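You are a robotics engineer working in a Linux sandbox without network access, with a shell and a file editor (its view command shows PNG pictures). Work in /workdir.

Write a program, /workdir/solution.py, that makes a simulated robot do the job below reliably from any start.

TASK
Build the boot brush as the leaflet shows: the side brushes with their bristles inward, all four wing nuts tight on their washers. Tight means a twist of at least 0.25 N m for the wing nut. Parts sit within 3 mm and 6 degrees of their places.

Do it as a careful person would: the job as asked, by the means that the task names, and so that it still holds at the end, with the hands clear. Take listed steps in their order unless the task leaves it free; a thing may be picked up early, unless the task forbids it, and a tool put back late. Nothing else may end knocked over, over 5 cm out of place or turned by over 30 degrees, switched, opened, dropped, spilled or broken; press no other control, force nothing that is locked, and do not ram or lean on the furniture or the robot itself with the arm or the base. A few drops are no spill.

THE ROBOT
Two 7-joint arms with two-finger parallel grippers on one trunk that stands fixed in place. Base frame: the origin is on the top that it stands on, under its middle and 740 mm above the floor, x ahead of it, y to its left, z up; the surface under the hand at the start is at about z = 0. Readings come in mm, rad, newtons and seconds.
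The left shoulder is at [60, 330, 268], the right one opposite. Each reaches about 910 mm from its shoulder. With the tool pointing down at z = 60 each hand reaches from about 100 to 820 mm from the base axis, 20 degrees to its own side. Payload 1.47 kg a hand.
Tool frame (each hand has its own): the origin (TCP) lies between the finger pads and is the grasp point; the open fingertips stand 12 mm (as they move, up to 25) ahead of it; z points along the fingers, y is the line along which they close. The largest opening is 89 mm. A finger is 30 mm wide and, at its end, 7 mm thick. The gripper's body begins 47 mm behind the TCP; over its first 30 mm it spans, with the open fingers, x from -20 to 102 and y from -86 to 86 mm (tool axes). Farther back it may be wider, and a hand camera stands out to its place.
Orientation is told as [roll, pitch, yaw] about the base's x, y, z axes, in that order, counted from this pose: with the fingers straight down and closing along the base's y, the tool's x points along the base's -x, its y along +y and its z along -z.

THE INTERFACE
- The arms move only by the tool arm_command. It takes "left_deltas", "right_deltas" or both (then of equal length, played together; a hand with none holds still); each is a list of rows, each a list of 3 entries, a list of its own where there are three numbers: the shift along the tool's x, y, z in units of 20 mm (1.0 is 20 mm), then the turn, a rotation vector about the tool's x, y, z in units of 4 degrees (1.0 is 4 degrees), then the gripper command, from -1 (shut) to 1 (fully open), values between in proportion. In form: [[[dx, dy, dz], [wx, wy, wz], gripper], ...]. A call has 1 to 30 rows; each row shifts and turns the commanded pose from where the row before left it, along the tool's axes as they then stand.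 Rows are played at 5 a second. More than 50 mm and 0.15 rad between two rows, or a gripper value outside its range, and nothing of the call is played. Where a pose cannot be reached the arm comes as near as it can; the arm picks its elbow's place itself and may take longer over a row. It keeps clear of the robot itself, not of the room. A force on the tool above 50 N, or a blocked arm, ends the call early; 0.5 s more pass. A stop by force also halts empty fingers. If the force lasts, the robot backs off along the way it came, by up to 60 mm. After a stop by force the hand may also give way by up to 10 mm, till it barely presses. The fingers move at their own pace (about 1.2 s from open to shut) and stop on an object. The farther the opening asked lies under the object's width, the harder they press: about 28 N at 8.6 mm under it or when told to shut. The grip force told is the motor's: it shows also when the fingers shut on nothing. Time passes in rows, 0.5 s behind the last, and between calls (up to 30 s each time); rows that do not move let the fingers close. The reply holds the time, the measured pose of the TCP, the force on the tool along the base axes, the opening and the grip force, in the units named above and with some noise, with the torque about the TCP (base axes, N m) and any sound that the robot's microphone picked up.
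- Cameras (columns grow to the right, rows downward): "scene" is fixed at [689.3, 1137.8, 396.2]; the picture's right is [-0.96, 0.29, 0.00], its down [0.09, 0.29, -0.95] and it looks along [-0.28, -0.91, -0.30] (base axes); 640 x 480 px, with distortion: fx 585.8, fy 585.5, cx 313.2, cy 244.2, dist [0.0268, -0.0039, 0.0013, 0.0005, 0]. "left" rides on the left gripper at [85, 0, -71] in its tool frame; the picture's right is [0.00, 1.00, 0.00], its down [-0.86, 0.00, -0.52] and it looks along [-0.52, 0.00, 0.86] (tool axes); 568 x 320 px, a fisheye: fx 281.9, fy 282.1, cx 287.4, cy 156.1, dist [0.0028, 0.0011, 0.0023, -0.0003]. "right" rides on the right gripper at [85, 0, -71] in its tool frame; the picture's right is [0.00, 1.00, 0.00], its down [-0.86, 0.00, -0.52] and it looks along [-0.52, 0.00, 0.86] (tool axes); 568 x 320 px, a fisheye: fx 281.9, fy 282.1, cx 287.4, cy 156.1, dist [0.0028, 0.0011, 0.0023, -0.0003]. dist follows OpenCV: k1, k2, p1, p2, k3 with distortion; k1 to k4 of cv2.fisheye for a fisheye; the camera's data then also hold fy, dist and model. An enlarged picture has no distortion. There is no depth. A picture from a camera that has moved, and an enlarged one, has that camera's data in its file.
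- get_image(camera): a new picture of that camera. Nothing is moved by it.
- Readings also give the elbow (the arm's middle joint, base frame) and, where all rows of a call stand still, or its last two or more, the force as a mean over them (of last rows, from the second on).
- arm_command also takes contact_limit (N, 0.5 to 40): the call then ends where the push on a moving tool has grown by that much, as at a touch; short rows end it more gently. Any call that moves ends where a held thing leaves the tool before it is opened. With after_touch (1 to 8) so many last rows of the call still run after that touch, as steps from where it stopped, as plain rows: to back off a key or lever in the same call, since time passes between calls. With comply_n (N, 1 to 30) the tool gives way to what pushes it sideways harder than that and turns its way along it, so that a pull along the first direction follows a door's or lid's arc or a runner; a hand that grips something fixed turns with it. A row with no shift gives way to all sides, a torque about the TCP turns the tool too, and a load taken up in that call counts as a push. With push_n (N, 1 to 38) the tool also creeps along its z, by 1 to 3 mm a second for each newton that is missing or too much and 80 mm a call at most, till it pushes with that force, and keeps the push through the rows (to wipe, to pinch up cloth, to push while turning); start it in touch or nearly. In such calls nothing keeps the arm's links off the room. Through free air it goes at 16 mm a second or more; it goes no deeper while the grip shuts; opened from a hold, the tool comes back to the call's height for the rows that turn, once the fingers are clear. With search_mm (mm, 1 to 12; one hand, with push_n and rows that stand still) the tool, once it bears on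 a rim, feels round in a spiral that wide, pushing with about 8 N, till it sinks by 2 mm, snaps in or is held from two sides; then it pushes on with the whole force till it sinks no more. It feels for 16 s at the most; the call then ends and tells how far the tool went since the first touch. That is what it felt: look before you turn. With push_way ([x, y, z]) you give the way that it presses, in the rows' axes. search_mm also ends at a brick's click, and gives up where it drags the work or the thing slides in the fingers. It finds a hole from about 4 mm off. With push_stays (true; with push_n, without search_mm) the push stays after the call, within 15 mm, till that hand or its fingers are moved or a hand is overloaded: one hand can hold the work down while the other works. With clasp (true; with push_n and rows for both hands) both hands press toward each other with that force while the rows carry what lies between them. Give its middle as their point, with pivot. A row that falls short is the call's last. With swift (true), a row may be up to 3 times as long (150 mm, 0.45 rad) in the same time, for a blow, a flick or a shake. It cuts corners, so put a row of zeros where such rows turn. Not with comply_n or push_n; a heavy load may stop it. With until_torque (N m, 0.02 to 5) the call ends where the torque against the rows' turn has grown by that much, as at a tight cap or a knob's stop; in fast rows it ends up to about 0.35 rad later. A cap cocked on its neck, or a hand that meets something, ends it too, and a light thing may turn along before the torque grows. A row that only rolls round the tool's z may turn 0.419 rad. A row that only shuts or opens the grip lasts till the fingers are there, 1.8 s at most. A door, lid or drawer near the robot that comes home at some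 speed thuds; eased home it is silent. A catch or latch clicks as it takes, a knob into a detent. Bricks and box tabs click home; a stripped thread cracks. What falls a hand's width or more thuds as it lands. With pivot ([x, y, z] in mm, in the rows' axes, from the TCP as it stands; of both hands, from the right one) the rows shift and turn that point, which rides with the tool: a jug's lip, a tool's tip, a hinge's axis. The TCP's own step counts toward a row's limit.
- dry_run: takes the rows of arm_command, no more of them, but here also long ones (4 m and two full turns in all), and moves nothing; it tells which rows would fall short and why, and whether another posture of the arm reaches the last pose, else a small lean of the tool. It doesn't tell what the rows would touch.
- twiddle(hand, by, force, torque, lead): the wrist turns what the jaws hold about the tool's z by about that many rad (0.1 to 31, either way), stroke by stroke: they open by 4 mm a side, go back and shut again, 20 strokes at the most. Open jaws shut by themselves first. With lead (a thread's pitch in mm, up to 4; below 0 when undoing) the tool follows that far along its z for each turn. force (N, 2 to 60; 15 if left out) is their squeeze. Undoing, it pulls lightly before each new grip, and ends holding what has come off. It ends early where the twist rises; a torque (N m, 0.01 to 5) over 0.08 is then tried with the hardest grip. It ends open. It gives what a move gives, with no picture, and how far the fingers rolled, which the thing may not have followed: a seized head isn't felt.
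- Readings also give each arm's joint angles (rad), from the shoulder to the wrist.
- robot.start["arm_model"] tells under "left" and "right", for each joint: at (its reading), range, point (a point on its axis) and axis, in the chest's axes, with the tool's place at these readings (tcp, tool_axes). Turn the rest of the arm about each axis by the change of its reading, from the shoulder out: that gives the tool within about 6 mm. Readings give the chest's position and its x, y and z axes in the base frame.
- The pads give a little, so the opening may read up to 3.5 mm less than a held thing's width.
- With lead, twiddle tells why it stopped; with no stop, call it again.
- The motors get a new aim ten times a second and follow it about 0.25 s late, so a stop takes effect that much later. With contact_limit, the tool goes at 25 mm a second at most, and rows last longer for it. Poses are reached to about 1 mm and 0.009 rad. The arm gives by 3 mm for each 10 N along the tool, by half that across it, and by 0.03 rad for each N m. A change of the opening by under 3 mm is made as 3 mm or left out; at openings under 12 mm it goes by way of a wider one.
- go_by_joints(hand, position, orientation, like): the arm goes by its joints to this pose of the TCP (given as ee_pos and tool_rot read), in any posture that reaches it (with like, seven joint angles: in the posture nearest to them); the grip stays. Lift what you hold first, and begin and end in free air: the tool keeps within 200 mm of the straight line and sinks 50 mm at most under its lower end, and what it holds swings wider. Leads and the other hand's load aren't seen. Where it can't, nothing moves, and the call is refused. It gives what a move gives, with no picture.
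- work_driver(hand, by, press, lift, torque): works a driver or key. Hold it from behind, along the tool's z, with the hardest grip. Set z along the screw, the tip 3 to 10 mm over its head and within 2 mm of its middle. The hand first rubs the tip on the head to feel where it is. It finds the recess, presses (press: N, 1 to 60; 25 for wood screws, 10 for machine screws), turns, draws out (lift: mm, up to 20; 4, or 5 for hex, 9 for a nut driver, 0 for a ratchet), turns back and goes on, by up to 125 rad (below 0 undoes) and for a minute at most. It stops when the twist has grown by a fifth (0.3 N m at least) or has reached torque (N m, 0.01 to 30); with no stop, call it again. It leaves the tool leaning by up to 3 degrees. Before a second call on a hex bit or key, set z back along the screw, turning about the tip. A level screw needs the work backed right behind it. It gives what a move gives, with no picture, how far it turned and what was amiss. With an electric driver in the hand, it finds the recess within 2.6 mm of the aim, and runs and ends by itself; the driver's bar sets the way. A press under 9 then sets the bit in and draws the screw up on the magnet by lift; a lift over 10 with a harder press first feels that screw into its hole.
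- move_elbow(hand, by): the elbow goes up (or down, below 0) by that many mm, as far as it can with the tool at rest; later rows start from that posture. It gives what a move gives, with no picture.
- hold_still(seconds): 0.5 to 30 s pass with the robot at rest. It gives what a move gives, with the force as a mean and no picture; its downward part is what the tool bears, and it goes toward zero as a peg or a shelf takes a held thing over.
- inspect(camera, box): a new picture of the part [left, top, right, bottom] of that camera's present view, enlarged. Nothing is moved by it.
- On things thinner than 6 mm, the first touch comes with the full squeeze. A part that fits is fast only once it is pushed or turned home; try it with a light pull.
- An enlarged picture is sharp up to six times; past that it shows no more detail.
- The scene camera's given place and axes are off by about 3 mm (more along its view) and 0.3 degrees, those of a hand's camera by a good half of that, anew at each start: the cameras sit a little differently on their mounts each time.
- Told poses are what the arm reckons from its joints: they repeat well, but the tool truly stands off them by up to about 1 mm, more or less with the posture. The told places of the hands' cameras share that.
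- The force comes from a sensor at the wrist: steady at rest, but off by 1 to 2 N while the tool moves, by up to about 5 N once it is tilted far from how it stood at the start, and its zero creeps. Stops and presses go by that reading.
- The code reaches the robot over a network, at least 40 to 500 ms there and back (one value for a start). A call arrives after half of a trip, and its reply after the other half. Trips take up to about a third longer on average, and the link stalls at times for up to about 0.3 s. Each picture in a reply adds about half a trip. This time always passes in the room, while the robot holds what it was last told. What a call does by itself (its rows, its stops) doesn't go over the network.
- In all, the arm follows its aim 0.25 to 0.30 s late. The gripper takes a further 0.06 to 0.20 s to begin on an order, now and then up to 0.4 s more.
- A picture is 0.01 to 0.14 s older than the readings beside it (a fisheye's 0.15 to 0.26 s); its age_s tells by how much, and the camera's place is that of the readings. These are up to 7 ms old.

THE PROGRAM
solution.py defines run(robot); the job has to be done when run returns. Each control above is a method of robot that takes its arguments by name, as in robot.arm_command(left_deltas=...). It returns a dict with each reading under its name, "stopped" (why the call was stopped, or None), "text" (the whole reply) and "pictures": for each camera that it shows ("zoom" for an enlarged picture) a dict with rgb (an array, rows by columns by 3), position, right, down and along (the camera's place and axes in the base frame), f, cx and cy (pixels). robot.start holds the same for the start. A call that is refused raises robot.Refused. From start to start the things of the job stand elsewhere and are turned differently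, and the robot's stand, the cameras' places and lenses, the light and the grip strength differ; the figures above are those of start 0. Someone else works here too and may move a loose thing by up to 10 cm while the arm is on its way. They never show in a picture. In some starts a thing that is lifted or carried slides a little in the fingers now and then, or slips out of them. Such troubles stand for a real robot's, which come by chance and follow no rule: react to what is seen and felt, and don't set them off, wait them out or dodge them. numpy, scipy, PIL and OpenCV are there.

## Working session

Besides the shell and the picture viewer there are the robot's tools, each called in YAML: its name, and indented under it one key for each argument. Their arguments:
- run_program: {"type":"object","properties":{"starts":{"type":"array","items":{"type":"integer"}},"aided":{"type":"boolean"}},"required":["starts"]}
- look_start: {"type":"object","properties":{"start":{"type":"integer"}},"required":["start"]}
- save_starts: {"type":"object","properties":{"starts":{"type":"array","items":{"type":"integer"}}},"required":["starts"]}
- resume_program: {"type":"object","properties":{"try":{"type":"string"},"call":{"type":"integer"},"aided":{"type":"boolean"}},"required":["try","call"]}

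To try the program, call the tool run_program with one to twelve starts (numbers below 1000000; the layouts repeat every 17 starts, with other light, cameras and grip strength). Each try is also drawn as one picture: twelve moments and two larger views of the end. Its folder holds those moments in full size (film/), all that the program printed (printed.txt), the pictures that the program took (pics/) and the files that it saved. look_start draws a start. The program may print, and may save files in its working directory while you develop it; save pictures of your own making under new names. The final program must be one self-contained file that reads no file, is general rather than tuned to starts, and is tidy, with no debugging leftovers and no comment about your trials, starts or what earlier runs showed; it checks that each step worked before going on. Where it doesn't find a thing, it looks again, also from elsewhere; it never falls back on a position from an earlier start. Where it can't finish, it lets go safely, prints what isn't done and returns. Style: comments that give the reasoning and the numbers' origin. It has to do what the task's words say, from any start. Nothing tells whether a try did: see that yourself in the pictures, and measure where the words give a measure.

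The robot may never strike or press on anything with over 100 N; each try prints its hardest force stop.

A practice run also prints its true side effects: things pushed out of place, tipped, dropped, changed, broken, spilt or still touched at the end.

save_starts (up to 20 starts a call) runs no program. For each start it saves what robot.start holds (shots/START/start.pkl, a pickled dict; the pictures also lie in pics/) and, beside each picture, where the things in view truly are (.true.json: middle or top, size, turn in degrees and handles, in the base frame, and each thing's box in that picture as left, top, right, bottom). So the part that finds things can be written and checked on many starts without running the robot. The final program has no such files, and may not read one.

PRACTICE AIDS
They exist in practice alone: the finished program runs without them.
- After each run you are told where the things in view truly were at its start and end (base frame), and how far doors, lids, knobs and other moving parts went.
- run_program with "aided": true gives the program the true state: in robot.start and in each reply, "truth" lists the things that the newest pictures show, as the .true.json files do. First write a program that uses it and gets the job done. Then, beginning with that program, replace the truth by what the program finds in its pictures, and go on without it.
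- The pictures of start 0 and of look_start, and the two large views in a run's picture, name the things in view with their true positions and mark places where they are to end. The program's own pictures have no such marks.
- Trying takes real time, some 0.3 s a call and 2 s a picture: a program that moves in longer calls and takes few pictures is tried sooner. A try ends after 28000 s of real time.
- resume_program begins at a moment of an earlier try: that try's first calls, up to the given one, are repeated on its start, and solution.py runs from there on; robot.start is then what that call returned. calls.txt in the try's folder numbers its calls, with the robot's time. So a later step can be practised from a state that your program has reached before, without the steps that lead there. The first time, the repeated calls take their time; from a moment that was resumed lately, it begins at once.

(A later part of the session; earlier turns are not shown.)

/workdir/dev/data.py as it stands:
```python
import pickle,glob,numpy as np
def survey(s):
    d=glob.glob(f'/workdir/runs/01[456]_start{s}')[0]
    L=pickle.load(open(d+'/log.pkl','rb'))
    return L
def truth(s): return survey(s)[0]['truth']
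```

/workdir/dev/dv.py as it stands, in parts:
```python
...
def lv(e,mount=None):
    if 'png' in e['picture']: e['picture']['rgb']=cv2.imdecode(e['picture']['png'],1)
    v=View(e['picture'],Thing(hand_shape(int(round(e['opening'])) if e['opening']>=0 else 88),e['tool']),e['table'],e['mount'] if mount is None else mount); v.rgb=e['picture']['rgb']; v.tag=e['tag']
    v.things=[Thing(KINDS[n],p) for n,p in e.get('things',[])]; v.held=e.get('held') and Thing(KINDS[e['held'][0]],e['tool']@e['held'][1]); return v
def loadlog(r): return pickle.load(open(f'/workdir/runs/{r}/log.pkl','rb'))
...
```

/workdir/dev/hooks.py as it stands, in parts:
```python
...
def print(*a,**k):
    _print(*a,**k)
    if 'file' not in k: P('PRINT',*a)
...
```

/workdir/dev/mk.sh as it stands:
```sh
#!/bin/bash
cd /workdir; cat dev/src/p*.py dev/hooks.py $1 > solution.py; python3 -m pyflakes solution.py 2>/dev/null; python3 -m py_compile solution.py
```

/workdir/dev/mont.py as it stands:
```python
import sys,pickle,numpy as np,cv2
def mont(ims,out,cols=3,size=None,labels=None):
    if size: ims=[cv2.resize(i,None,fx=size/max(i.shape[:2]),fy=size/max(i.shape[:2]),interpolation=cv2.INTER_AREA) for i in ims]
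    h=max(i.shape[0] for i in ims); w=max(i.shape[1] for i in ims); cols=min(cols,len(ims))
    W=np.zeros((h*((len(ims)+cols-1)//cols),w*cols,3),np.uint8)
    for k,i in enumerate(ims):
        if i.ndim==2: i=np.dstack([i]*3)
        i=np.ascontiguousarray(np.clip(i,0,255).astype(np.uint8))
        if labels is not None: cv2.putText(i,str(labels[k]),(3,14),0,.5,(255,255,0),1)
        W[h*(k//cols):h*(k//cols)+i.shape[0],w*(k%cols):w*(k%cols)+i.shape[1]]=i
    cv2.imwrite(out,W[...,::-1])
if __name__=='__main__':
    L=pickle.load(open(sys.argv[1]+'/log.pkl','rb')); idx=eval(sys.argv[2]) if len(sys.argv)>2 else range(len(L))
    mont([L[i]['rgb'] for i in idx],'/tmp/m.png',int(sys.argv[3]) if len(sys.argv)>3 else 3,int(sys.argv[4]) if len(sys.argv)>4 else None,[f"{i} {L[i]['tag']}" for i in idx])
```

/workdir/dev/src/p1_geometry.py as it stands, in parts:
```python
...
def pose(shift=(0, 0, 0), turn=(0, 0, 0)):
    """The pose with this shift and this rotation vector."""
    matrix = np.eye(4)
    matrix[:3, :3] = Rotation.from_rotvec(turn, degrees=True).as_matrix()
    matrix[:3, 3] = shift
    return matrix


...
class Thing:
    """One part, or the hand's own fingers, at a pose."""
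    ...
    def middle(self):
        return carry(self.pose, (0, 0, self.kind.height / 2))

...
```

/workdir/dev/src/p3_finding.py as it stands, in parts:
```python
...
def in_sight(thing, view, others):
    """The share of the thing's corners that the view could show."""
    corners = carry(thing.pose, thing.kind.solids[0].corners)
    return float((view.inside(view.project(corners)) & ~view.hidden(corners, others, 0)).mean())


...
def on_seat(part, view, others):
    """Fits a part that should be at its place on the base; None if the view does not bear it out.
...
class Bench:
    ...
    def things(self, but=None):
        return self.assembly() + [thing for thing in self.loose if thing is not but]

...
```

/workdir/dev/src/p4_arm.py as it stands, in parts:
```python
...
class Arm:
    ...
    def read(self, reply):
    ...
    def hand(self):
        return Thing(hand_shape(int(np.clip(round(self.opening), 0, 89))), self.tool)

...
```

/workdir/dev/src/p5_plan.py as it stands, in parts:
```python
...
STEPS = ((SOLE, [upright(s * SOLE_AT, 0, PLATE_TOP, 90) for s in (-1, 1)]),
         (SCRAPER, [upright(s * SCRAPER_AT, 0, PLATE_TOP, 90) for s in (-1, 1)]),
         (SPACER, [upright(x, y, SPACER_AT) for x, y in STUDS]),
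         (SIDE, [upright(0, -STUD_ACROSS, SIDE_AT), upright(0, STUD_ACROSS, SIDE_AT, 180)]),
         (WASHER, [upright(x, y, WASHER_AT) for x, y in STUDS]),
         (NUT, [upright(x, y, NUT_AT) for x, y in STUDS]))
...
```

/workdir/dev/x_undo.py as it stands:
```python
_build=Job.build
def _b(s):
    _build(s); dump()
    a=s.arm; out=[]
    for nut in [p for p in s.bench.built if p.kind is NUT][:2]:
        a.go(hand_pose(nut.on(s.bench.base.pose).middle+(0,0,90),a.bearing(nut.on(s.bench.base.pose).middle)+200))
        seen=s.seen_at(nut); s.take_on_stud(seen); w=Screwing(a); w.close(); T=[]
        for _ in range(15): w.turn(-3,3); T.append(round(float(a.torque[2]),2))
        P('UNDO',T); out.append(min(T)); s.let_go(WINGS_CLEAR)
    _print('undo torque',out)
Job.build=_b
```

```bash
cd /workdir && cat dev/src/p7_job.py
```

```text
# --------------------------------------------------------------------------
# The job
# --------------------------------------------------------------------------

# Where the camera looks down for the parts, in the base's frame: first around it, then farther out.
NEAR_STATIONS = ((260, 40), (260, -120), (0, 0), (-260, -120), (-260, 40))
FAR_STATIONS = ((-200, 170), (-420, 80), (-420, -120), (0, -150), (420, -120), (420, 80), (200, 200), (0, 200))
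SPARE_TRIES = 14        # in each step


class Job:
    """The arm nearer to the work does all of it.  The other one is folded away, as the two would be in each other's way."""

    def __init__(self, robot):
        arms = [Arm(robot, "left"), Arm(robot, "right")]
        self.middle = np.mean([arm.tool[:3, 3] for arm in arms], axis=0) * (1, 1, 0)          # of the work, roughly
        self.arm, self.idle = sorted(arms, key=lambda arm: arm.radius(self.middle))
        self.bench = Bench()
        self.held = None                                  # the part in the hand, in the tool's frame
        self.width = None                                 # the opening at which it is held
        self.taken_from = None                            # where it stood
        self.failed = []                                  # picks that did not end with the part in its place
        self.tight = 0                                    # wing nuts

    # -- looking around

    def look_at(self, target, distance=450, wind=180, tilt=LOOK_DOWN):
        """A view of the target, from about the side asked; None if the arm gets to no such place."""
        arm, target = self.arm, np.array(target, float)
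        for swing, lean in itertools.product((0, -30, 30, -60, 60, -100, 100), (tilt, 15, 0)):
            goal = arm.viewpoint(target, distance, wind + swing, lean)
            if arm.suits(goal) and clearance(goal, FULL_OPENING, self.bench.room) > 20 and arm.can_follow(arm.route(arm.aim, goal)):
                arm.go(goal)
                return arm.look()
        return None

    def locate_base(self):
        """Looks down on the middle of the work, then on places around it."""
        bench = self.bench
        for dx, dy in ((0, 0), (-120, 0), (0, -120), (120, 0), (0, 120), (-200, -200), (200, 200), (200, -200), (-200, 200)):
            view = self.look_at(self.middle + (dx, dy, 0), 480)
            # The base looks the same either way round: its frame stays as it was, at first with x to the left.
            base = view and find_base(view, bench.built, heading(bench.base.pose) if bench.base else 90)
            if base:
                bench.base, self.middle = base, base.pose[:3, 3]
                return view
        raise Setback("the base is nowhere to be seen")

    def calibrate(self):
        """Finds how the camera sits on the hand, from five sides of the base."""
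        for _ in range(3):
            self.locate_base()
            centre = carry(self.bench.base.pose, (0, 0, PLATE_TOP))
            views = [self.look_at(centre, *stand) for stand in ((430, 180), (360, 95), (325, 40, 0), (325, 200, 0), (360, 265))]
            views = [view for view in views if view]
            mount, base, share = calibrate(self.bench.base, views, [])
            if len(views) >= 3 and share > 0.8:
                self.arm.mount, self.bench.base = mount, base
                return views
        raise Setback("the camera's views of the base do not agree")

    def knows_of(self, kind, count):
        return len(self.bench.of_kind(kind)) + len(self.bench.fallen(kind)) >= count

    def search(self, stations, steps=None, wind=180):
        """Looks down on the stations; with steps, only until all their parts are known."""
        views = []
        for station in stations:
            if steps and all(self.knows_of(kind, len(seats)) for kind, seats in steps):
                break
            view = self.look_at(carry(self.bench.base.pose, (*station, 0)), wind=wind)
            if view:
                self.bench.note(view)
                views.append(view)
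        return views

    def survey(self):
        self.arm.rise(350)
        self.idle.rise(350)
        self.idle.fold_away()
        self.bench.map_room(self.calibrate() + self.search(NEAR_STATIONS) + self.search(FAR_STATIONS, STEPS))

    # -- one part

    def choose(self, kind, ends):
        """The best pair of a pick and one of the places that the arm can do with one grasp."""
        def doubt(pick):
            """A pick that has failed is next tried in another way, if there is a good one."""
            gaps = [apart(pick.tool, other.tool) for other in self.failed]
            return sum(2 + 4 * (angle < 40) for distance, angle in gaps if distance < 50)

        arm, ends = self.arm, list(ends)
        starts = [pick._replace(worth=pick.worth - doubt(pick)) for pick in picks(self.bench, arm, kind)]
        for _ in range(80):
            pick, place = best_pair(starts, ends) or (None, None)
            if not pick:
                break
            there = arm.route(arm.aim, lookout(pick.tool, pick.grasp)) + [pick.tool]
            if not arm.can_follow(arm.route(arm.aim, place.tool)):
                ends = [stop for stop in ends if stop is not place]
            elif not arm.can_follow(there) or not arm.can_follow(there + arm.route(pick.tool, place.tool)):
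                starts = [stop for stop in starts if stop is not pick]
            else:
                self.failed.append(pick)                  # until it has worked
                return pick, place
        self.bench.loose = [thing for thing in self.bench.loose if thing.kind is not kind]    # to be sought anew
        raise Setback(f"no {kind.name} is in sight and in reach")

    def take(self, pick):
        """Looks at the part from close by, grips it and lifts it."""
        arm, grasp, kind = self.arm, pick.grasp, pick.target.kind
        arm.go(lookout(pick.tool, grasp))
        self.bench.note(arm.look())
        known = next((thing for thing in self.bench.loose if thing.kind.name == kind.name
                      and np.linalg.norm(thing.middle - pick.target.middle) < 15), None)
        if not known:
            raise Setback(f"the {kind.name} is no longer where it was")
        turn = heading(pick.target.pose) + pick.turn - heading(known.pose)
        swing = wrapped(turn, kind.symmetry) if kind.symmetry else 0
        if abs(swing) > 30 or known.kind.pitch != kind.pitch:
            raise Setback(f"the {kind.name} lies otherwise than was thought")
        part = known.pose @ upright(0, 0, 0, turn - swing)
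        tool = part @ grasp.tool
        if clearance(tool, grasp.width + PICK_ROOM, self.bench.obstacles(known.middle, but=known)) < 0:
            raise Setback(f"there is no room for the fingers at the {kind.name}")

        arm.asked = grasp.width + PICK_ROOM
        arm.shift(raised(tool, LOOK_ABOVE - 10))
        arm.reach_down(tool, kind.height + 35 - tool[2, 3])           # the fingertips are then 10 mm over the part
        arm.grip(0)
        if abs(arm.opening - grasp.width) > 3.5:
            raise Setback(f"the fingers did not close on the {kind.name}")
        # Closing has centred and squared the part.  It still stands on the table, which gives its height.
        in_hand = inverse(grasp.tool)
        in_hand[[0, 2], 3] = (inverse(arm.tool) @ part)[[0, 2], 3]
        held = Thing(known.kind, in_hand)
        self.held = held if kind.pitch else self.in_hand(held, arm.look(), standing=True)
        self.width = grasp.width
        self.taken_from = self.held.on(arm.tool).pose
        self.bench.loose.remove(known)
        arm.shift(raised(arm.aim, 60), 15)

    @staticmethod
    def in_hand(held, view, standing=False):
        """How the view shows a part in the hand that was last known to lie there as held.

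        A picture tells its height to 2 mm only, so the known height is kept unless the part has slid.
        """
        kind, before = held.kind, held.on(view.hand.pose)
        turn = 0.7 if kind.symmetry else 0
        if kind.radius < 50:                              # seen aslant: sliding would show as a shift along x
            part, share = fit(before, view, [], (2, 0.7, 0, 0, 0, turn), 4)
            if not standing and (share < 0.85 or apart(before.pose, part.pose)[0] > 1):
                part, share = fit(before, view, [], (3, 0.7, 3, 0, 4, turn), 10)
        else:
            part, share = fit(before, view, [], (3, 0.7, 2, 0.7, 2, turn), 8)
            if abs(part.pose[2, 3] - before.pose[2, 3] - 1) < 2:          # blur makes it seem 1 mm nearer
                part.pose[2, 3] = before.pose[2, 3]
        if share < 0.7:
            raise Setback(f"the {kind.name} is not seen in the hand as it was taken")
        return part.on(inverse(view.hand.pose))

    def holds_part(self):
        """Whether the fingers are still kept apart by the part that they took."""
        return self.held is not None and abs(self.arm.opening - self.width) < 3.5

    def check_grip(self):
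        if not self.holds_part():
            raise Setback(f"the {self.held.kind.name} has slipped out of the fingers")

    def sight(self, place):
        """From one picture: how the part lies in the hand, and where its seat is."""
        arm, bench, kind = self.arm, self.bench, self.held.kind
        view = arm.look()
        self.held = self.in_hand(self.held, view)
        part = self.held.on(arm.tool)
        base, share = fit(bench.base, view, [part], (1, 1, 0, 0, 0, 0.3), 4, bench.built)
        seat = base.pose @ place.target
        if share > 0.6 and kind.radius < 50:
            stud, found = fit(Thing(STUD, at_height(seat, 0)), view, [part, *bench.assembly()[1:]], (1.5, 1.5, 0, 0, 0, 0), 4)
            seat, share = at_height(stud.pose, seat[2, 3]), found
        if share < 0.75:
            raise Setback("the base is not where it was")
        return seat @ upright(0, 0, 0, place.turn)

    def insert(self, place):
        """Lowers the held part over its pins or studs until it rests."""
        arm, kind = self.arm, self.held.kind
        entry = PIN_TOP if kind in (SOLE, SCRAPER) else STUD_TOP
        rest = THREAD_AT if kind is NUT else release_height(kind, place.grasp, place.target)

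        def height():
            return self.held.on(arm.tool).pose[2, 3]

        def holding_at(seat, z):
            return at_height(seat, z) @ inverse(self.held.pose)

        self.check_grip()
        arm.go(holding_at(self.bench.base.pose @ place.target @ upright(0, 0, 0, place.turn), entry + HOVER))
        for miss in ((0, 0), (0, 0), (2.5, 0), (-2.5, 0), (0, 2), (0, -2)):
            self.check_grip()
            seat = self.sight(place)
            arm.shift(holding_at(seat @ upright(*miss), entry + 12))
            arm.settle(holding_at(seat @ upright(*miss), entry + 3))
            arm.hold(arm.aim)
            unloaded = arm.force, arm.torque
            if arm.ease(height() - entry + 4, unloaded):
                for _ in range(5):
                    if not arm.sink(height() - rest - 2, 8) or not arm.ease(min(3, height() - rest - 2), unloaded):
                        break
                arm.sink(min(height() - rest, 4) + (0 if kind is SPACER else 2.5), 3, 0.8)
                if height() < rest + 2.5:
                    return
            elif abs(height() - entry) < 6:               # it stood on top, which tells its true height in the hand
                self.held.pose = inverse(arm.tool) @ at_height(self.held.on(arm.tool).pose, entry)
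            arm.shift(raised(arm.aim, entry + HOVER - height()), 10)
        raise Setback(f"the {kind.name} does not go onto its seat")

    def let_go(self, opening):
        arm = self.arm
        arm.grip(opening)
        self.held = None
        arm.shift(raised(arm.aim, 70), 15)
        arm.grip(FULL_OPENING)

    def seen_at(self, part):
        """Looks for the part near its pose in the base's frame; returns it as seen, or None."""
        arm, bench = self.arm, self.bench
        others = [other for other in bench.built if other is not part]
        for wind in (None, 180, 90, 270):                 # first from where the hand is
            view = self.look_at(part.on(bench.base.pose).middle, 260, wind, 0) if wind else arm.look()
            if view:
                base = fit(bench.base, view, [part.on(bench.base.pose)], (1, 1, 0, 0, 0, 0.3), 4, others)[0]
                seen = on_seat(part.on(base.pose), view, [other.on(base.pose) for other in others])
                if seen:
                    return seen.on(inverse(base.pose))
        return None

    def take_on_stud(self, nut):
        """Brings the open fingers round a nut that is on its stud."""
        arm, where = self.arm, nut.on(self.bench.base.pose).pose
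        tools = [hand_pose(where[:3, 3] + (0, 0, HUB_HOLD), heading(where) + turn) for turn in (0, 180)]
        tool = min(tools, key=lambda tool: abs(arm.wind(tool) - 235))
        arm.asked = WINGS_CLEAR
        arm.go(raised(tool, 60))
        arm.reach_down(tool, 30)

    def screw_down(self, nut, in_hand):
        """Tightens a nut that is on its stud, and sees that it has come down to its washer."""
        self.held = None
        self.bench.built.append(nut)
        for _ in range(4):
            tight = False
            try:
                if in_hand:
                    Screwing(self.arm).run()
                    tight = True
            except Setback as setback:
                print(f"Trying again: {setback}.")
            self.let_go(WINGS_CLEAR)
            seen = self.seen_at(nut)
            if not seen:
                self.bench.built.remove(nut)
                raise Setback("the wing nut is not on its stud")
            if tight and seen.pose[2, 3] < NUT_AT + 3:
                self.tight += 1
                return
            self.take_on_stud(seen)
            in_hand = True
        raise Setback("a wing nut cannot be tightened")

    def fit_one(self, kind, seats):
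        """Puts one part on one of the seats."""
        pick, place = self.choose(kind, places(self.bench, self.arm, kind, seats))
        self.take(pick)
        self.insert(place)
        self.failed.pop()
        part = Thing(kind, place.target)
        if kind is NUT:
            self.screw_down(part, in_hand=not pick.grasp.tilt)
        else:
            self.let_go(pick.grasp.width + RELEASE_ROOM)
            if not self.seen_at(part):
                raise Setback(f"the {kind.name} is not in its place")
            self.bench.built.append(part)

    # -- mishaps

    def set_down(self, tool):
        """Lowers the held part onto the table by feel, with the hand near this pose."""
        self.arm.go(raised(tool, 60))
        self.arm.sink(50, 4)
        self.arm.sink(14, 3, 1)

    def stand_up(self, kind):
        """Takes a fallen part to a free spot and sets it on its foot, or lays it there so that this can be done next."""
        pick, place = self.choose(kind, clearings(self.bench, self.arm, kind))
        self.take(pick)
        self.check_grip()
        self.set_down(place.tool)
        self.let_go(pick.grasp.width + PICK_ROOM)
        self.arm.untwist()
        view = self.look_at(place.target, 300)
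        if view:
            self.bench.note(view)

    def check_seats(self, kind, seats):
        """A part that is missing from the table may have dropped onto its seat."""
        for part in (Thing(kind, seat) for seat in seats):
            if not self.seen_at(part):
                continue
            if kind is NUT:
                self.screw_down(part, in_hand=False)
            else:
                self.bench.built.append(part)

    def free_hand(self):
        """Sets what the hand holds back where it stood, and lifts the open hand."""
        arm = self.arm
        arm.rest(1)                                       # fingers that have lost their part shut meanwhile
        if self.holds_part():
            self.set_down(self.taken_from @ inverse(self.held.pose))
            self.bench.loose.append(Thing(self.held.kind, self.taken_from))
        self.let_go(max(arm.asked, arm.opening + RELEASE_ROOM))

    # -- the whole job

    def free_seats(self, kind, seats):
        return [seat for seat in seats if not any(part.kind is kind and part.pose is seat for part in self.bench.built)]

    def do_step(self, kind, seats):
        """One step of the leaflet.  After a setback the hand is freed and the table looked at anew."""
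        bench, setbacks, troubled = self.bench, 0, False
        for _ in range(len(seats) + SPARE_TRIES):
            try:
                if troubled:
                    self.free_hand()
                self.arm.untwist()
                if troubled:
                    bench.note(self.locate_base())
                    troubled = False
                free = self.free_seats(kind, seats)
                self.search(NEAR_STATIONS + FAR_STATIONS, [(kind, free)], (180, 180, 130, 230)[setbacks % 4])
                if not self.knows_of(kind, len(free)):
                    self.check_seats(kind, free)
                free = self.free_seats(kind, seats)
                if not free:
                    return
                if bench.fallen(kind) and not bench.of_kind(kind):
                    self.stand_up(bench.fallen(kind)[0].kind)
                else:
                    self.fit_one(kind, free)
            except Setback as setback:
                print(f"Trying again: {setback}.")
                setbacks, troubled, bench.upset = setbacks + 1, True, True
        raise Setback(f"too many tries at a {kind.name} have failed")

    def build(self):
        self.survey()
        for kind, seats in STEPS:
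            self.do_step(kind, seats)

    def withdraw(self):
        """Leaves the hand empty and clear of the work."""
        if self.held or self.arm.aim[2, 3] < GUARD_Z:
            self.free_hand()
        self.arm.go(self.arm.in_lane(self.arm.bearing(self.middle), 350, 180))

    def left_to_do(self):
        missing = [f"{len(self.free_seats(kind, seats))} x {kind.name} to fit" for kind, seats in STEPS if self.free_seats(kind, seats)]
        return missing + ([f"{len(STUDS) - self.tight} x wing nut to tighten"] if self.tight < len(STUDS) else [])


def run(robot):
    job = Job(robot)
    for stage in (job.build, job.withdraw):
        try:
            stage()
        except (Setback, robot.Refused) as trouble:
            print(f"Stopped: {trouble}.")
    undone = job.left_to_do()
    print("Not done: " + ", ".join(undone) + "." if undone else "The boot brush is built and its wing nuts are tight.")
```

```bash
cd /workdir && cat dev/dv.py && ls runs/027_start28 && nproc
```

```text
import sys,glob; sys.path.insert(0,'/workdir/dev')
exec(''.join(open(f).read() for f in sorted(glob.glob('/workdir/dev/src/p*.py'))))
from data import *
from mont import mont
np.set_printoptions(precision=2,suppress=True,linewidth=170)
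def mkview(p,table,mount=np.zeros(6)):
    h=p['hand']; st=p['state']; T=np.eye(4); T[:3,:3]=Rotation.from_euler('xyz',st[h+'_tool_rot']).as_matrix()@np.diag([-1,1,-1]); T[:3,3]=st[h+'_ee_pos']
    v=View(p,Thing(hand_shape(max(0,round(st[h+'_opening']))),T),table,mount); v.rgb=p['rgb']; return v
KN={'boot brush base':BASE,'sole brush':SOLE,'mud scraper':SCRAPER,'side brush':SIDE,'green spacer':SPACER,'thick washer':WASHER,'wing nut':NUT}
def true_things(T):
    out=[]
    for t in T:
        k=KN[t['name']]; P=upright(*t['centre'][:2],t['foot_top_z'][0],t['yaw']+(90 if k in(SOLE,SCRAPER) else 0))
        if k is SIDE: P=P@upright(0,-14.5)
        out.append(Thing(k,P))
    return out
def draw(v,things,others=(),scale=1,hand=False):
    im=cv2.resize(v.rgb,None,fx=scale,fy=scale,interpolation=cv2.INTER_CUBIC).copy()
    for t in things:
        P,_,c=model_edges(t,v,[o for o in others if o is not t])
        for q in v.project(carry(t.pose,P)): cv2.circle(im,tuple(((q+.5)*scale-.5).round().astype(int)),0 if scale<2 else 1,(255,0,255),-1)
    if hand:
        m=cv2.resize(v.covered([v.hand]).astype(np.uint8),None,fx=scale,fy=scale); cv2.drawContours(im,cv2.findContours(m,cv2.RETR_LIST,cv2.CHAIN_APPROX_NONE)[0],-1,(0,255,0),1)
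    return im
KINDS={k.name:k for k in(BASE,*PARTS)}|{k.name+str(i):k for i,k in enumerate(sum(FALLEN.values(),[]))}
def lv(e,mount=None):
    if 'png' in e['picture']: e['picture']['rgb']=cv2.imdecode(e['picture']['png'],1)
    v=View(e['picture'],Thing(hand_shape(int(round(e['opening'])) if e['opening']>=0 else 88),e['tool']),e['table'],e['mount'] if mount is None else mount); v.rgb=e['picture']['rgb']; v.tag=e['tag']
    v.things=[Thing(KINDS[n],p) for n,p in e.get('things',[])]; v.held=e.get('held') and Thing(KINDS[e['held'][0]],e['tool']@e['held'][1]); return v
def loadlog(r): return pickle.load(open(f'/workdir/runs/{r}/log.pkl','rb'))
def bench_of(s):
    d=pickle.load(open('/workdir/dev/benches.pkl','rb'))[s]; B=Bench(); B.base=Thing(BASE,d['base']); B.room=d['room']; B.spots=d['spots']
    for n,p,sc in d['loose']: t=Thing(KINDS[n],p); t.score=sc; B.loose.append(t)
    return B
def tilt_of(tool): return np.degrees(np.arcsin(tool[2, 0]))
calls.txt
film
film.png
log.pkl
pics
printed.txt
solution.py
trace.txt
2
```

```bash
cd /workdir && cat > dev/tempty.py <<'E'
exec(open('/workdir/dev/dv.py').read())
import time
for r in sys.argv[1:]:
    L=loadlog(r); n=0; bad=0
    for i,e in enumerate(L):
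        if e['tag'] not in('seen_at','sight'): continue
        v=lv(e); base=v.things[0]
        built=[t for t in v.things[1:] if t.pose[2,3]>10]
        cnt={k:sum(t.kind is k for t in built) for k,_ in STEPS}
        if e['tag']=='sight': continue
        # which step is current
        for si,(k,seats) in enumerate(STEPS):
            if cnt[k]<len(seats): break
        todo=[(k,s) for s in seats if not any(t.kind is k and np.linalg.norm(t.pose[:3,3]-(base.pose@s)[:3,3])<5 for t in built)]
        res=[]
        for k,s in todo:
            p=Thing(k,base.pose@s)
            if in_sight(p,v,[])<0.5: continue
            seen=on_seat(p,v,built)
            d=np.linalg.norm(p.middle[:2]-v.hand.pose[:2,3])
            res.append((k.name,round(d),seen is not None))
        if si+1<len(STEPS):
            k2,s2=STEPS[si+1]
            for s in s2:
                p=Thing(k2,base.pose@s)
                if in_sight(p,v,[])<0.5: continue
                seen=on_seat(p,v,built+[Thing(k,base.pose@s1) for k,s1 in todo if np.linalg.norm((base.pose@s1)[:2,3]-v.hand.pose[:2,3])<40])
                res.append(('NEXT '+k2.name,round(np.linalg.norm(p.middle[:2]-v.hand.pose[:2,3])),seen is not None))
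        print(r,i,res,flush=True)
E
time python3 dev/tempty.py 027_start28 027_start36 2>&1 | cut -c1-260
```

```text
027_start28 14 [('sole brush', 1, True), ('sole brush', 72, False), ('NEXT scraper', 64, False), ('NEXT scraper', 136, False)]
027_start28 18 [('sole brush', 0, True), ('NEXT scraper', 136, False), ('NEXT scraper', 64, False)]
027_start28 22 [('scraper', 5, True), ('NEXT spacer', 97, False), ('NEXT spacer', 87, False)]
027_start28 26 [('scraper', 25, True), ('NEXT spacer', 67, False), ('NEXT spacer', 117, False)]
027_start28 30 [('spacer', 0, True), ('spacer', 184, False), ('NEXT side brush', 95, False)]
027_start28 34 [('spacer', 1, True), ('NEXT side brush', 95, False)]
027_start28 38 [('spacer', 1, True), ('spacer', 185, False), ('NEXT side brush', 94, False)]
027_start28 42 [('spacer', 1, True), ('NEXT side brush', 95, False)]
027_start28 46 [('side brush', 29, True), ('NEXT washer', 120, False), ('NEXT washer', 72, False)]
027_start28 51 [('side brush', 28, True), ('NEXT washer', 72, False), ('NEXT washer', 120, False)]
027_start28 55 [('washer', 1, True), ('washer', 185, False), ('NEXT wing nut', 1, False), ('NEXT wing nut', 185, False)]
027_start28 59 [('washer', 1, True), ('NEXT wing nut', 1, False)]
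027_start28 63 [('washer', 0, True), ('washer', 184, False), ('NEXT wing nut', 0, False), ('NEXT wing nut', 184, False)]
027_start28 67 [('washer', 2, True), ('NEXT wing nut', 192, False), ('NEXT wing nut', 2, False)]
027_start28 71 []
027_start28 75 [('wing nut', 190, False)]
027_start28 79 []
027_start28 83 []
027_start28 84 []
027_start28 85 []
027_start28 86 []
027_start36 14 [('sole brush', 0, True), ('sole brush', 72, False), ('NEXT scraper', 64, False), ('NEXT scraper', 136, False)]
027_start36 18 [('sole brush', 1, True), ('NEXT scraper', 136, False), ('NEXT scraper', 64, False)]
027_start36 22 [('scraper', 5, True), ('NEXT spacer', 97, False), ('NEXT spacer', 87, False)]
027_start36 26 [('scraper', 19, True), ('NEXT spacer', 73, False)]
027_start36 30 [('spacer', 1, True), ('spacer', 183, False), ('NEXT side brush', 95, False)]
027_start36 34 [('spacer', 190, False), ('spacer', 0, True), ('NEXT side brush', 95, False)]
027_start36 38 [('spacer', 1, True), ('NEXT side brush', 96, False)]
027_start36 42 [('spacer', 1, True), ('NEXT side brush', 96, False)]
027_start36 47 [('side brush', 30, True), ('NEXT washer', 121, False), ('NEXT washer', 71, False)]
027_start36 51 [('side brush', 28, True), ('NEXT washer', 121, False), ('NEXT washer', 72, False)]
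027_start36 62 [('washer', 0, True), ('washer', 184, False), ('NEXT wing nut', 0, False), ('NEXT wing nut', 184, False)]
027_start36 66 [('washer', 191, False), ('washer', 1, True), ('NEXT wing nut', 191, False), ('NEXT wing nut', 1, False)]
027_start36 70 [('washer', 1, True), ('NEXT wing nut', 1, False)]
027_start36 74 [('washer', 3, True), ('NEXT wing nut', 3, False), ('NEXT wing nut', 181, False)]
027_start36 78 [('wing nut', 191, False)]
027_start36 89 []
027_start36 93 []
027_start36 97 []
027_start36 98 []
027_start36 99 []
real	0m9.641s
user	0m9.533s
sys	0m0.233s
```

```bash
cd /workdir && dev/mk.sh dev/x_undo.py && wc -l solution.py
```

```text
1717 solution.py
```

run_program:
  starts: [29,31,43,44,47,49,50,52]

```text
start 29: the program ran to its end; ended at 1661 s after 1036 calls; force stops 0; side effects: none; picture: runs/031_start29/film.png
truly, at the start (base frame, mm): boot brush base middle [395.0, 249.0, 66.0], turned -139.0 degrees; sole brush middle [507.0, 423.0, 22.0], turned -130.0 degrees; mud scraper middle [586.0, 449.0, 20.0], turned -136.0 degrees; side brush middle [690.0, 314.0, 25.0], turned 45.0 degrees; sole brush middle [194.0, 167.0, 22.0], turned -139.0 degrees; mud scraper middle [184.0, 62.0, 20.0], turned -137.0 degrees; side brush middle [372.0, -86.0, 25.0], turned 72.0 degrees; green spacer middle [595.0, 202.0, 18.0], turned -101.0 degrees; thick washer middle [494.0, 554.0, 4.0], turned -116.0 degrees; green spacer middle [607.0, 341.0, 18.0], turned -115.0 degrees; thick washer middle [625.0, 509.0, 4.0], turned -146.0 degrees; green spacer middle [284.0, 73.0, 18.0], turned -162.0 degrees; thick washer middle [70.0, 165.0, 4.0], turned -105.0 degrees; green spacer middle [319.0, 42.0, 18.0], turned -107.0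 degrees; thick washer middle [102.0, 20.0, 4.0], turned -138.0 degrees; wing nut middle [691.0, 467.0, 11.0], turned -145.0 degrees
truly, at the end (base frame, mm): boot brush base middle [395.0, 249.0, 66.0], turned -139.0 degrees; sole brush middle [368.0, 226.0, 44.0], turned -139.0 degrees; mud scraper middle [320.0, 183.0, 42.0], turned -139.0 degrees; side brush middle [445.0, 190.0, 83.0], turned 41.0 degrees; sole brush middle [422.0, 272.0, 44.0], turned -139.0 degrees; mud scraper middle [471.0, 314.0, 42.0], turned -139.0 degrees; side brush middle [344.0, 308.0, 83.0], turned -139.0 degrees; green spacer middle [526.0, 241.0, 40.0], turned -171.0 degrees; thick washer middle [406.0, 381.0, 112.0], turned -120.0 degrees; green spacer middle [382.0, 117.0, 40.0], turned -163.0 degrees; thick washer middle [383.0, 117.0, 112.0], turned 165.0 degrees; green spacer middle [262.0, 257.0, 40.0], turned -151.0 degrees; thick washer middle [527.0, 241.0, 112.0], turned -50.0 degrees; green spacer middle [406.0, 381.0, 40.0], turned -16.0 degrees; thick washer middle [262.0, 257.0, 112.0], turned -52.0 degrees; wing nut middle [263.0, 256.0, 127.0], turned -90.0 degrees
undo torque [-0.59, -0.44]
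The boot brush is built and its wing nuts are tight.

start 31: the program ran to its end; ended at 1622 s after 1064 calls; force stops 0; side effects: none; picture: runs/031_start31/film.png
truly, at the start (base frame, mm): boot brush base middle [383.0, 257.0, 66.0], turned -136.0 degrees; sole brush middle [464.0, 461.0, 22.0], turned -136.0 degrees; mud scraper middle [562.0, 461.0, 20.0], turned -129.0 degrees; side brush middle [679.0, 314.0, 25.0], turned 45.0 degrees; sole brush middle [204.0, 167.0, 22.0], turned -144.0 degrees; mud scraper middle [178.0, 76.0, 20.0], turned -132.0 degrees; side brush middle [382.0, 10.0, 25.0], turned 43.0 degrees; green spacer middle [552.0, 376.0, 18.0], turned -130.0 degrees; thick washer middle [507.0, 602.0, 4.0], turned -150.0 degrees; green spacer middle [613.0, 336.0, 18.0], turned -118.0 degrees; thick washer middle [600.0, 520.0, 4.0], turned -108.0 degrees; green spacer middle [257.0, 74.0, 18.0], turned -121.0 degrees; thick washer middle [41.0, 123.0, 4.0], turned -128.0 degrees; green spacer middle [284.0, 107.0, 18.0], turned -123.0 degrees; thick washer middle [285.0, 28.0, 4.0], turned -144.0 degrees; wing nut middle [721.0, 450.0, 11.0], turned -143.0 degrees
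truly, at the end (base frame, mm): boot brush base middle [383.0, 257.0, 66.0], turned -136.0 degrees; sole brush middle [357.0, 232.0, 44.0], turned -136.0 degrees; mud scraper middle [311.0, 188.0, 42.0], turned -136.0 degrees; side brush middle [436.0, 201.0, 83.0], turned 44.0 degrees; sole brush middle [409.0, 282.0, 44.0], turned -137.0 degrees; mud scraper middle [455.0, 326.0, 42.0], turned -136.0 degrees; side brush middle [329.0, 313.0, 83.0], turned -136.0 degrees; green spacer middle [377.0, 124.0, 40.0], turned 180.0 degrees; thick washer middle [388.0, 390.0, 112.0], turned -152.0 degrees; green spacer middle [515.0, 256.0, 40.0], turned -140.0 degrees; thick washer middle [377.0, 124.0, 112.0], turned -151.0 degrees; green spacer middle [388.0, 389.0, 40.0], turned 16.0 degrees; thick washer middle [515.0, 255.0, 112.0], turned -69.0 degrees; green spacer middle [250.0, 257.0, 40.0], turned -115.0 degrees; thick washer middle [250.0, 259.0, 112.0], turned -114.0 degrees; wing nut middle [378.0, 125.0, 127.0], turned -128.0 degrees
undo torque [-0.51, -0.49]
The boot brush is built and its wing nuts are tight.

start 43: the program ran to its end; ended at 1833 s after 1092 calls; force stops 0; side effects: none; picture: runs/031_start43/film.png
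truly, at the start (base frame, mm): boot brush base middle [393.0, 238.0, 66.0], turned -134.0 degrees; sole brush middle [507.0, 414.0, 22.0], turned -129.0 degrees; mud scraper middle [583.0, 442.0, 20.0], turned -131.0 degrees; side brush middle [733.0, 289.0, 25.0], turned 50.0 degrees; sole brush middle [182.0, 194.0, 22.0], turned -136.0 degrees; mud scraper middle [142.0, 120.0, 20.0], turned -138.0 degrees; side brush middle [322.0, -53.0, 25.0], turned 45.0 degrees; green spacer middle [615.0, 300.0, 18.0], turned -110.0 degrees; thick washer middle [620.0, 555.0, 4.0], turned -103.0 degrees; green spacer middle [653.0, 345.0, 18.0], turned -132.0 degrees; thick washer middle [513.0, 506.0, 4.0], turned -136.0 degrees; green spacer middle [302.0, 77.0, 18.0], turned -136.0 degrees; thick washer middle [25.0, 166.0, 4.0], turned -143.0 degrees; green spacer middle [232.0, 58.0, 18.0], turned -109.0 degrees; thick washer middle [74.0, 48.0, 4.0], turned -136.0 degrees; wing nut middle [651.0, 470.0, 11.0], turned -127.0 degrees
truly, at the end (base frame, mm): boot brush base middle [393.0, 238.0, 66.0], turned -134.0 degrees; sole brush middle [368.0, 212.0, 44.0], turned -134.0 degrees; mud scraper middle [322.0, 167.0, 42.0], turned -134.0 degrees; side brush middle [337.0, 294.0, 83.0], turned -134.0 degrees; sole brush middle [418.0, 264.0, 44.0], turned -135.0 degrees; mud scraper middle [463.0, 309.0, 42.0], turned -134.0 degrees; side brush middle [449.0, 185.0, 83.0], turned 45.0 degrees; green spacer middle [261.0, 235.0, 40.0], turned -161.0 degrees; thick washer middle [526.0, 241.0, 112.0], turned -147.0 degrees; green spacer middle [392.0, 107.0, 40.0], turned -173.0 degrees; thick washer middle [260.0, 235.0, 112.0], turned -179.0 degrees; green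 spacer middle [394.0, 371.0, 40.0], turned -50.0 degrees; thick washer middle [393.0, 372.0, 112.0], turned -6.0 degrees; green spacer middle [525.0, 242.0, 40.0], turned -99.0 degrees; thick washer middle [392.0, 106.0, 112.0], turned -169.0 degrees; wing nut middle [261.0, 235.0, 127.0], turned -115.0 degrees
Trying again: the fingers did not close on the wing nut.
undo torque [-0.58, -0.62]
The boot brush is built and its wing nuts are tight.

start 44: the program ran to its end; ended at 2047 s after 1141 calls; force stops 0; side effects: none; picture: runs/031_start44/film.png
truly, at the start (base frame, mm): boot brush base middle [382.0, 253.0, 66.0], turned -126.0 degrees; sole brush middle [526.0, 401.0, 22.0], turned -130.0 degrees; mud scraper middle [578.0, 445.0, 20.0], turned -135.0 degrees; side brush middle [743.0, 303.0, 25.0], turned 57.0 degrees; sole brush middle [241.0, 117.0, 22.0], turned -137.0 degrees; mud scraper middle [139.0, 102.0, 20.0], turned -133.0 degrees; side brush middle [322.0, -53.0, 25.0], turned 45.0 degrees; green spacer middle [617.0, 313.0, 18.0], turned -126.0 degrees; thick washer middle [482.0, 549.0, 4.0], turned -142.0 degrees; green spacer middle [627.0, 219.0, 18.0], turned -127.0 degrees; thick washer middle [582.0, 535.0, 4.0], turned -112.0 degrees; green spacer middle [335.0, 41.0, 18.0], turned -120.0 degrees; thick washer middle [35.0, 149.0, 4.0], turned -97.0 degrees; green spacer middle [307.0, 9.0, 18.0], turned -136.0 degrees; thick washer middle [236.0, 34.0, 4.0], turned -126.0 degrees; wing nut middle [716.0, 385.0, 11.0], turned -145.0 degrees
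truly, at the end (base frame, mm): boot brush base middle [382.0, 253.0, 66.0], turned -126.0 degrees; sole brush middle [403.0, 282.0, 44.0], turned -126.0 degrees; mud scraper middle [324.0, 172.0, 42.0], turned -126.0 degrees; side brush middle [445.0, 208.0, 83.0], turned 54.0 degrees; sole brush middle [361.0, 224.0, 44.0], turned -126.0 degrees; mud scraper middle [441.0, 334.0, 42.0], turned 54.0 degrees; side brush middle [319.0, 299.0, 83.0], turned -126.0 degrees; green spacer middle [400.0, 122.0, 40.0], turned -164.0 degrees; thick washer middle [251.0, 231.0, 112.0], turned 165.0 degrees; green spacer middle [512.0, 275.0, 40.0], turned -146.0 degrees; thick washer middle [400.0, 122.0, 112.0], turned -179.0 degrees; green spacer middle [364.0, 384.0, 40.0], turned 19.0 degrees; thick washer middle [363.0, 385.0, 112.0], turned 62.0 degrees; green spacer middle [251.0, 231.0, 40.0], turned -119.0 degrees; thick washer middle [513.0, 275.0, 112.0], turned -90.0 degrees; wing nut middle [364.0, 384.0, 127.0], turned -56.0 degrees
Trying again: the fingers did not close on the spacer.
undo torque [-0.47, -0.46]
The boot brush is built and its wing nuts are tight.

start 47: the program ran to its end; ended at 1757 s after 1062 calls; force stops 0; side effects: none; picture: runs/031_start47/film.png
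truly, at the start (base frame, mm): boot brush base middle [383.0, 248.0, 66.0], turned -135.0 degrees; sole brush middle [519.0, 376.0, 22.0], turned -131.0 degrees; mud scraper middle [560.0, 457.0, 20.0], turned -140.0 degrees; side brush middle [681.0, 325.0, 25.0], turned 44.0 degrees; sole brush middle [247.0, 101.0, 22.0], turned -136.0 degrees; mud scraper middle [187.0, 79.0, 20.0], turned -136.0 degrees; side brush middle [339.0, -43.0, 25.0], turned 41.0 degrees; green spacer middle [601.0, 323.0, 18.0], turned -132.0 degrees; thick washer middle [635.0, 396.0, 4.0], turned -118.0 degrees; green spacer middle [598.0, 197.0, 18.0], turned -171.0 degrees; thick washer middle [559.0, 548.0, 4.0], turned -134.0 degrees; green spacer middle [447.0, 92.0, 18.0], turned -136.0 degrees; thick washer middle [66.0, 162.0, 4.0], turned -109.0 degrees; green spacer middle [306.0, 21.0, 18.0], turned -106.0 degrees; thick washer middle [78.0, 80.0, 4.0], turned -115.0 degrees; wing nut middle [671.0, 479.0, 11.0], turned -111.0 degrees
truly, at the end (base frame, mm): boot brush base middle [383.0, 248.0, 66.0], turned -135.0 degrees; sole brush middle [409.0, 273.0, 44.0], turned -136.0 degrees; mud scraper middle [312.0, 178.0, 42.0], turned -135.0 degrees; side brush middle [438.0, 193.0, 83.0], turned 45.0 degrees; sole brush middle [357.0, 223.0, 44.0], turned -135.0 degrees; mud scraper middle [455.0, 318.0, 42.0], turned -135.0 degrees; side brush middle [329.0, 304.0, 83.0], turned -136.0 degrees; green spacer middle [251.0, 247.0, 40.0], turned 54.0 degrees; thick washer middle [251.0, 248.0, 112.0], turned -149.0 degrees; green spacer middle [386.0, 380.0, 40.0], turned -158.0 degrees; thick washer middle [516.0, 248.0, 112.0], turned 160.0 degrees; green spacer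 middle [380.0, 116.0, 40.0], turned -129.0 degrees; thick washer middle [387.0, 381.0, 112.0], turned 10.0 degrees; green spacer middle [516.0, 249.0, 40.0], turned -106.0 degrees; thick washer middle [380.0, 116.0, 112.0], turned -56.0 degrees; wing nut middle [515.0, 249.0, 127.0], turned -77.0 degrees
Trying again: the spacer is not seen in the hand as it was taken.
undo torque [-0.36, -0.54]
The boot brush is built and its wing nuts are tight.

start 49: the program ran to its end; ended at 1789 s after 1122 calls; force stops 0; side effects: none; picture: runs/031_start49/film.png
truly, at the start (base frame, mm): boot brush base middle [396.0, 259.0, 66.0], turned -131.0 degrees; sole brush middle [474.0, 446.0, 22.0], turned -138.0 degrees; mud scraper middle [574.0, 443.0, 20.0], turned -142.0 degrees; side brush middle [608.0, 235.0, 25.0], turned 43.0 degrees; sole brush middle [214.0, 140.0, 22.0], turned -130.0 degrees; mud scraper middle [193.0, 64.0, 20.0], turned -136.0 degrees; side brush middle [299.0, -70.0, 25.0], turned 44.0 degrees; green spacer middle [571.0, 335.0, 18.0], turned -126.0 degrees; thick washer middle [456.0, 547.0, 4.0], turned -128.0 degrees; green spacer middle [628.0, 343.0, 18.0], turned -141.0 degrees; thick washer middle [500.0, 509.0, 4.0], turned -96.0 degrees; green spacer middle [406.0, 41.0, 18.0], turned -140.0 degrees; thick washer middle [102.0, 172.0, 4.0], turned -148.0 degrees; green spacer middle [312.0, 25.0, 18.0], turned -150.0 degrees; thick washer middle [125.0, 69.0, 4.0], turned -134.0 degrees; wing nut middle [551.0, 379.0, 11.0], turned -149.0 degrees
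truly, at the end (base frame, mm): boot brush base middle [396.0, 259.0, 66.0], turned -131.0 degrees; sole brush middle [420.0, 286.0, 44.0], turned -131.0 degrees; mud scraper middle [462.0, 334.0, 42.0], turned -131.0 degrees; side brush middle [454.0, 208.0, 83.0], turned 49.0 degrees; sole brush middle [373.0, 232.0, 44.0], turned -131.0 degrees; mud scraper middle [330.0, 184.0, 42.0], turned -131.0 degrees; side brush middle [337.0, 310.0, 83.0], turned -131.0 degrees; green spacer middle [402.0, 127.0, 40.0], turned -168.0 degrees; thick washer middle [264.0, 249.0, 112.0], turned 176.0 degrees; green spacer middle [389.0, 391.0, 40.0], turned 137.0 degrees; thick washer middle [528.0, 269.0, 112.0], turned 45.0 degrees; green spacer middle [264.0, 249.0, 40.0], turned -153.0 degrees; thick washer middle [390.0, 392.0, 112.0], turned -39.0 degrees; green spacer middle [528.0, 270.0, 40.0], turned -150.0 degrees; thick washer middle [402.0, 127.0, 112.0], turned -86.0 degrees; wing nut middle [528.0, 269.0, 127.0], turned -72.0 degrees
Trying again: the fingers met something on their way down.
Trying again: the spacer is not seen in the hand as it was taken.
Trying again: there is no room for the fingers at the spacer.
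Trying again: the arm stopped in row 4 (left hand): the held thing left the tool; the commanded pose is now the measured one.
undo torque [-0.43, -0.46]
The boot brush is built and its wing nuts are tight.

start 50: the program ran to its end; ended at 1752 s after 1113 calls; force stops 0; side effects: none; picture: runs/031_start50/film.png
truly, at the start (base frame, mm): boot brush base middle [407.0, 230.0, 66.0], turned -135.0 degrees; sole brush middle [498.0, 430.0, 22.0], turned -127.0 degrees; mud scraper middle [529.0, 498.0, 20.0], turned -139.0 degrees; side brush middle [689.0, 320.0, 25.0], turned 49.0 degrees; sole brush middle [188.0, 164.0, 22.0], turned -144.0 degrees; mud scraper middle [180.0, 68.0, 20.0], turned -128.0 degrees; side brush middle [379.0, -114.0, 25.0], turned 80.0 degrees; green spacer middle [588.0, 200.0, 18.0], turned -139.0 degrees; thick washer middle [572.0, 544.0, 4.0], turned -160.0 degrees; green spacer middle [597.0, 380.0, 18.0], turned -140.0 degrees; thick washer middle [533.0, 587.0, 4.0], turned -105.0 degrees; green spacer middle [253.0, 92.0, 18.0], turned -108.0 degrees; thick washer middle [77.0, 124.0, 4.0], turned -169.0 degrees; green spacer middle [320.0, 7.0, 18.0], turned -116.0 degrees; thick washer middle [133.0, 32.0, 4.0], turned -111.0 degrees; wing nut middle [709.0, 462.0, 11.0], turned -136.0 degrees
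truly, at the end (base frame, mm): boot brush base middle [407.0, 230.0, 66.0], turned -135.0 degrees; sole brush middle [381.0, 204.0, 44.0], turned -135.0 degrees; mud scraper middle [336.0, 159.0, 42.0], turned -135.0 degrees; side brush middle [461.0, 176.0, 83.0], turned 45.0 degrees; sole brush middle [432.0, 256.0, 44.0], turned -135.0 degrees; mud scraper middle [478.0, 300.0, 42.0], turned -135.0 degrees; side brush middle [351.0, 285.0, 83.0], turned -135.0 degrees; green spacer middle [408.0, 362.0, 40.0], turned -97.0 degrees; thick washer middle [404.0, 97.0, 112.0], turned 140.0 degrees; green spacer middle [539.0, 232.0, 40.0], turned 174.0 degrees; thick washer middle [274.0, 228.0, 112.0], turned -165.0 degrees; green spacer middle [274.0, 228.0, 40.0], turned -113.0 degrees; thick washer middle [408.0, 363.0, 112.0], turned -48.0 degrees; green spacer middle [404.0, 98.0, 40.0], turned -120.0 degrees; thick washer middle [539.0, 232.0, 112.0], turned -99.0 degrees; wing nut middle [274.0, 227.0, 127.0], turned -120.0 degrees
Trying again: the fingers did not close on the washer.
Trying again: the washer is no longer where it was.
undo torque [-0.46, -0.51]
The boot brush is built and its wing nuts are tight.

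start 52: the program ran to its end; ended at 2203 s after 1237 calls; force stops 0; side effects: none; picture: runs/031_start52/film.png
truly, at the start (base frame, mm): boot brush base middle [407.0, 230.0, 66.0], turned -135.0 degrees; sole brush middle [471.0, 441.0, 22.0], turned -131.0 degrees; mud scraper middle [558.0, 473.0, 20.0], turned -133.0 degrees; side brush middle [706.0, 322.0, 25.0], turned 51.0 degrees; sole brush middle [247.0, 106.0, 22.0], turned -131.0 degrees; mud scraper middle [189.0, 68.0, 20.0], turned -139.0 degrees; side brush middle [303.0, -79.0, 25.0], turned 48.0 degrees; green spacer middle [606.0, 211.0, 18.0], turned -127.0 degrees; thick washer middle [589.0, 574.0, 4.0], turned -113.0 degrees; green spacer middle [533.0, 343.0, 18.0], turned -123.0 degrees; thick washer middle [609.0, 502.0, 4.0], turned -117.0 degrees; green spacer middle [313.0, 34.0, 18.0], turned -146.0 degrees; thick washer middle [99.0, 114.0, 4.0], turned -155.0 degrees; green spacer middle [248.0, -17.0, 18.0], turned -131.0 degrees; thick washer middle [130.0, 58.0, 4.0], turned -146.0 degrees; wing nut middle [685.0, 491.0, 11.0], turned -153.0 degrees
truly, at the end (base frame, mm): boot brush base middle [407.0, 230.0, 66.0], turned -135.0 degrees; sole brush middle [381.0, 204.0, 44.0], turned -135.0 degrees; mud scraper middle [336.0, 159.0, 42.0], turned -135.0 degrees; side brush middle [461.0, 175.0, 83.0], turned 45.0 degrees; sole brush middle [433.0, 255.0, 44.0], turned -135.0 degrees; mud scraper middle [477.0, 300.0, 42.0], turned -135.0 degrees; side brush middle [351.0, 284.0, 83.0], turned -135.0 degrees; green spacer middle [539.0, 231.0, 40.0], turned 168.0 degrees; thick washer middle [539.0, 231.0, 112.0], turned -174.0 degrees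; green spacer middle [404.0, 97.0, 40.0], turned -161.0 degrees; thick washer middle [405.0, 97.0, 112.0], turned 139.0 degrees; green spacer middle [409.0, 363.0, 40.0], turned -61.0 degrees; thick washer middle [409.0, 363.0, 112.0], turned -50.0 degrees; green spacer middle [274.0, 228.0, 40.0], turned -121.0 degrees; thick washer middle [274.0, 228.0, 112.0], turned -101.0 degrees; wing nut middle [409.0, 362.0, 127.0], turned -66.0 degrees
Trying again: the side brush is no longer where it was.
Trying again: the side brush is not seen in the hand as it was taken.
Trying again: the arm stopped in row 4 (left hand): the held thing left the tool; the commanded pose is now the measured one.
Trying again: the arm stopped in row 9 (left hand): the held thing left the tool; the commanded pose is now the measured one.
Trying again: the arm stopped in row 5 (left hand): the held thing left the tool; the commanded pose is now the measured one.
undo torque [-0.47, -0.51]
The boot brush is built and its wing nuts are tight.
```

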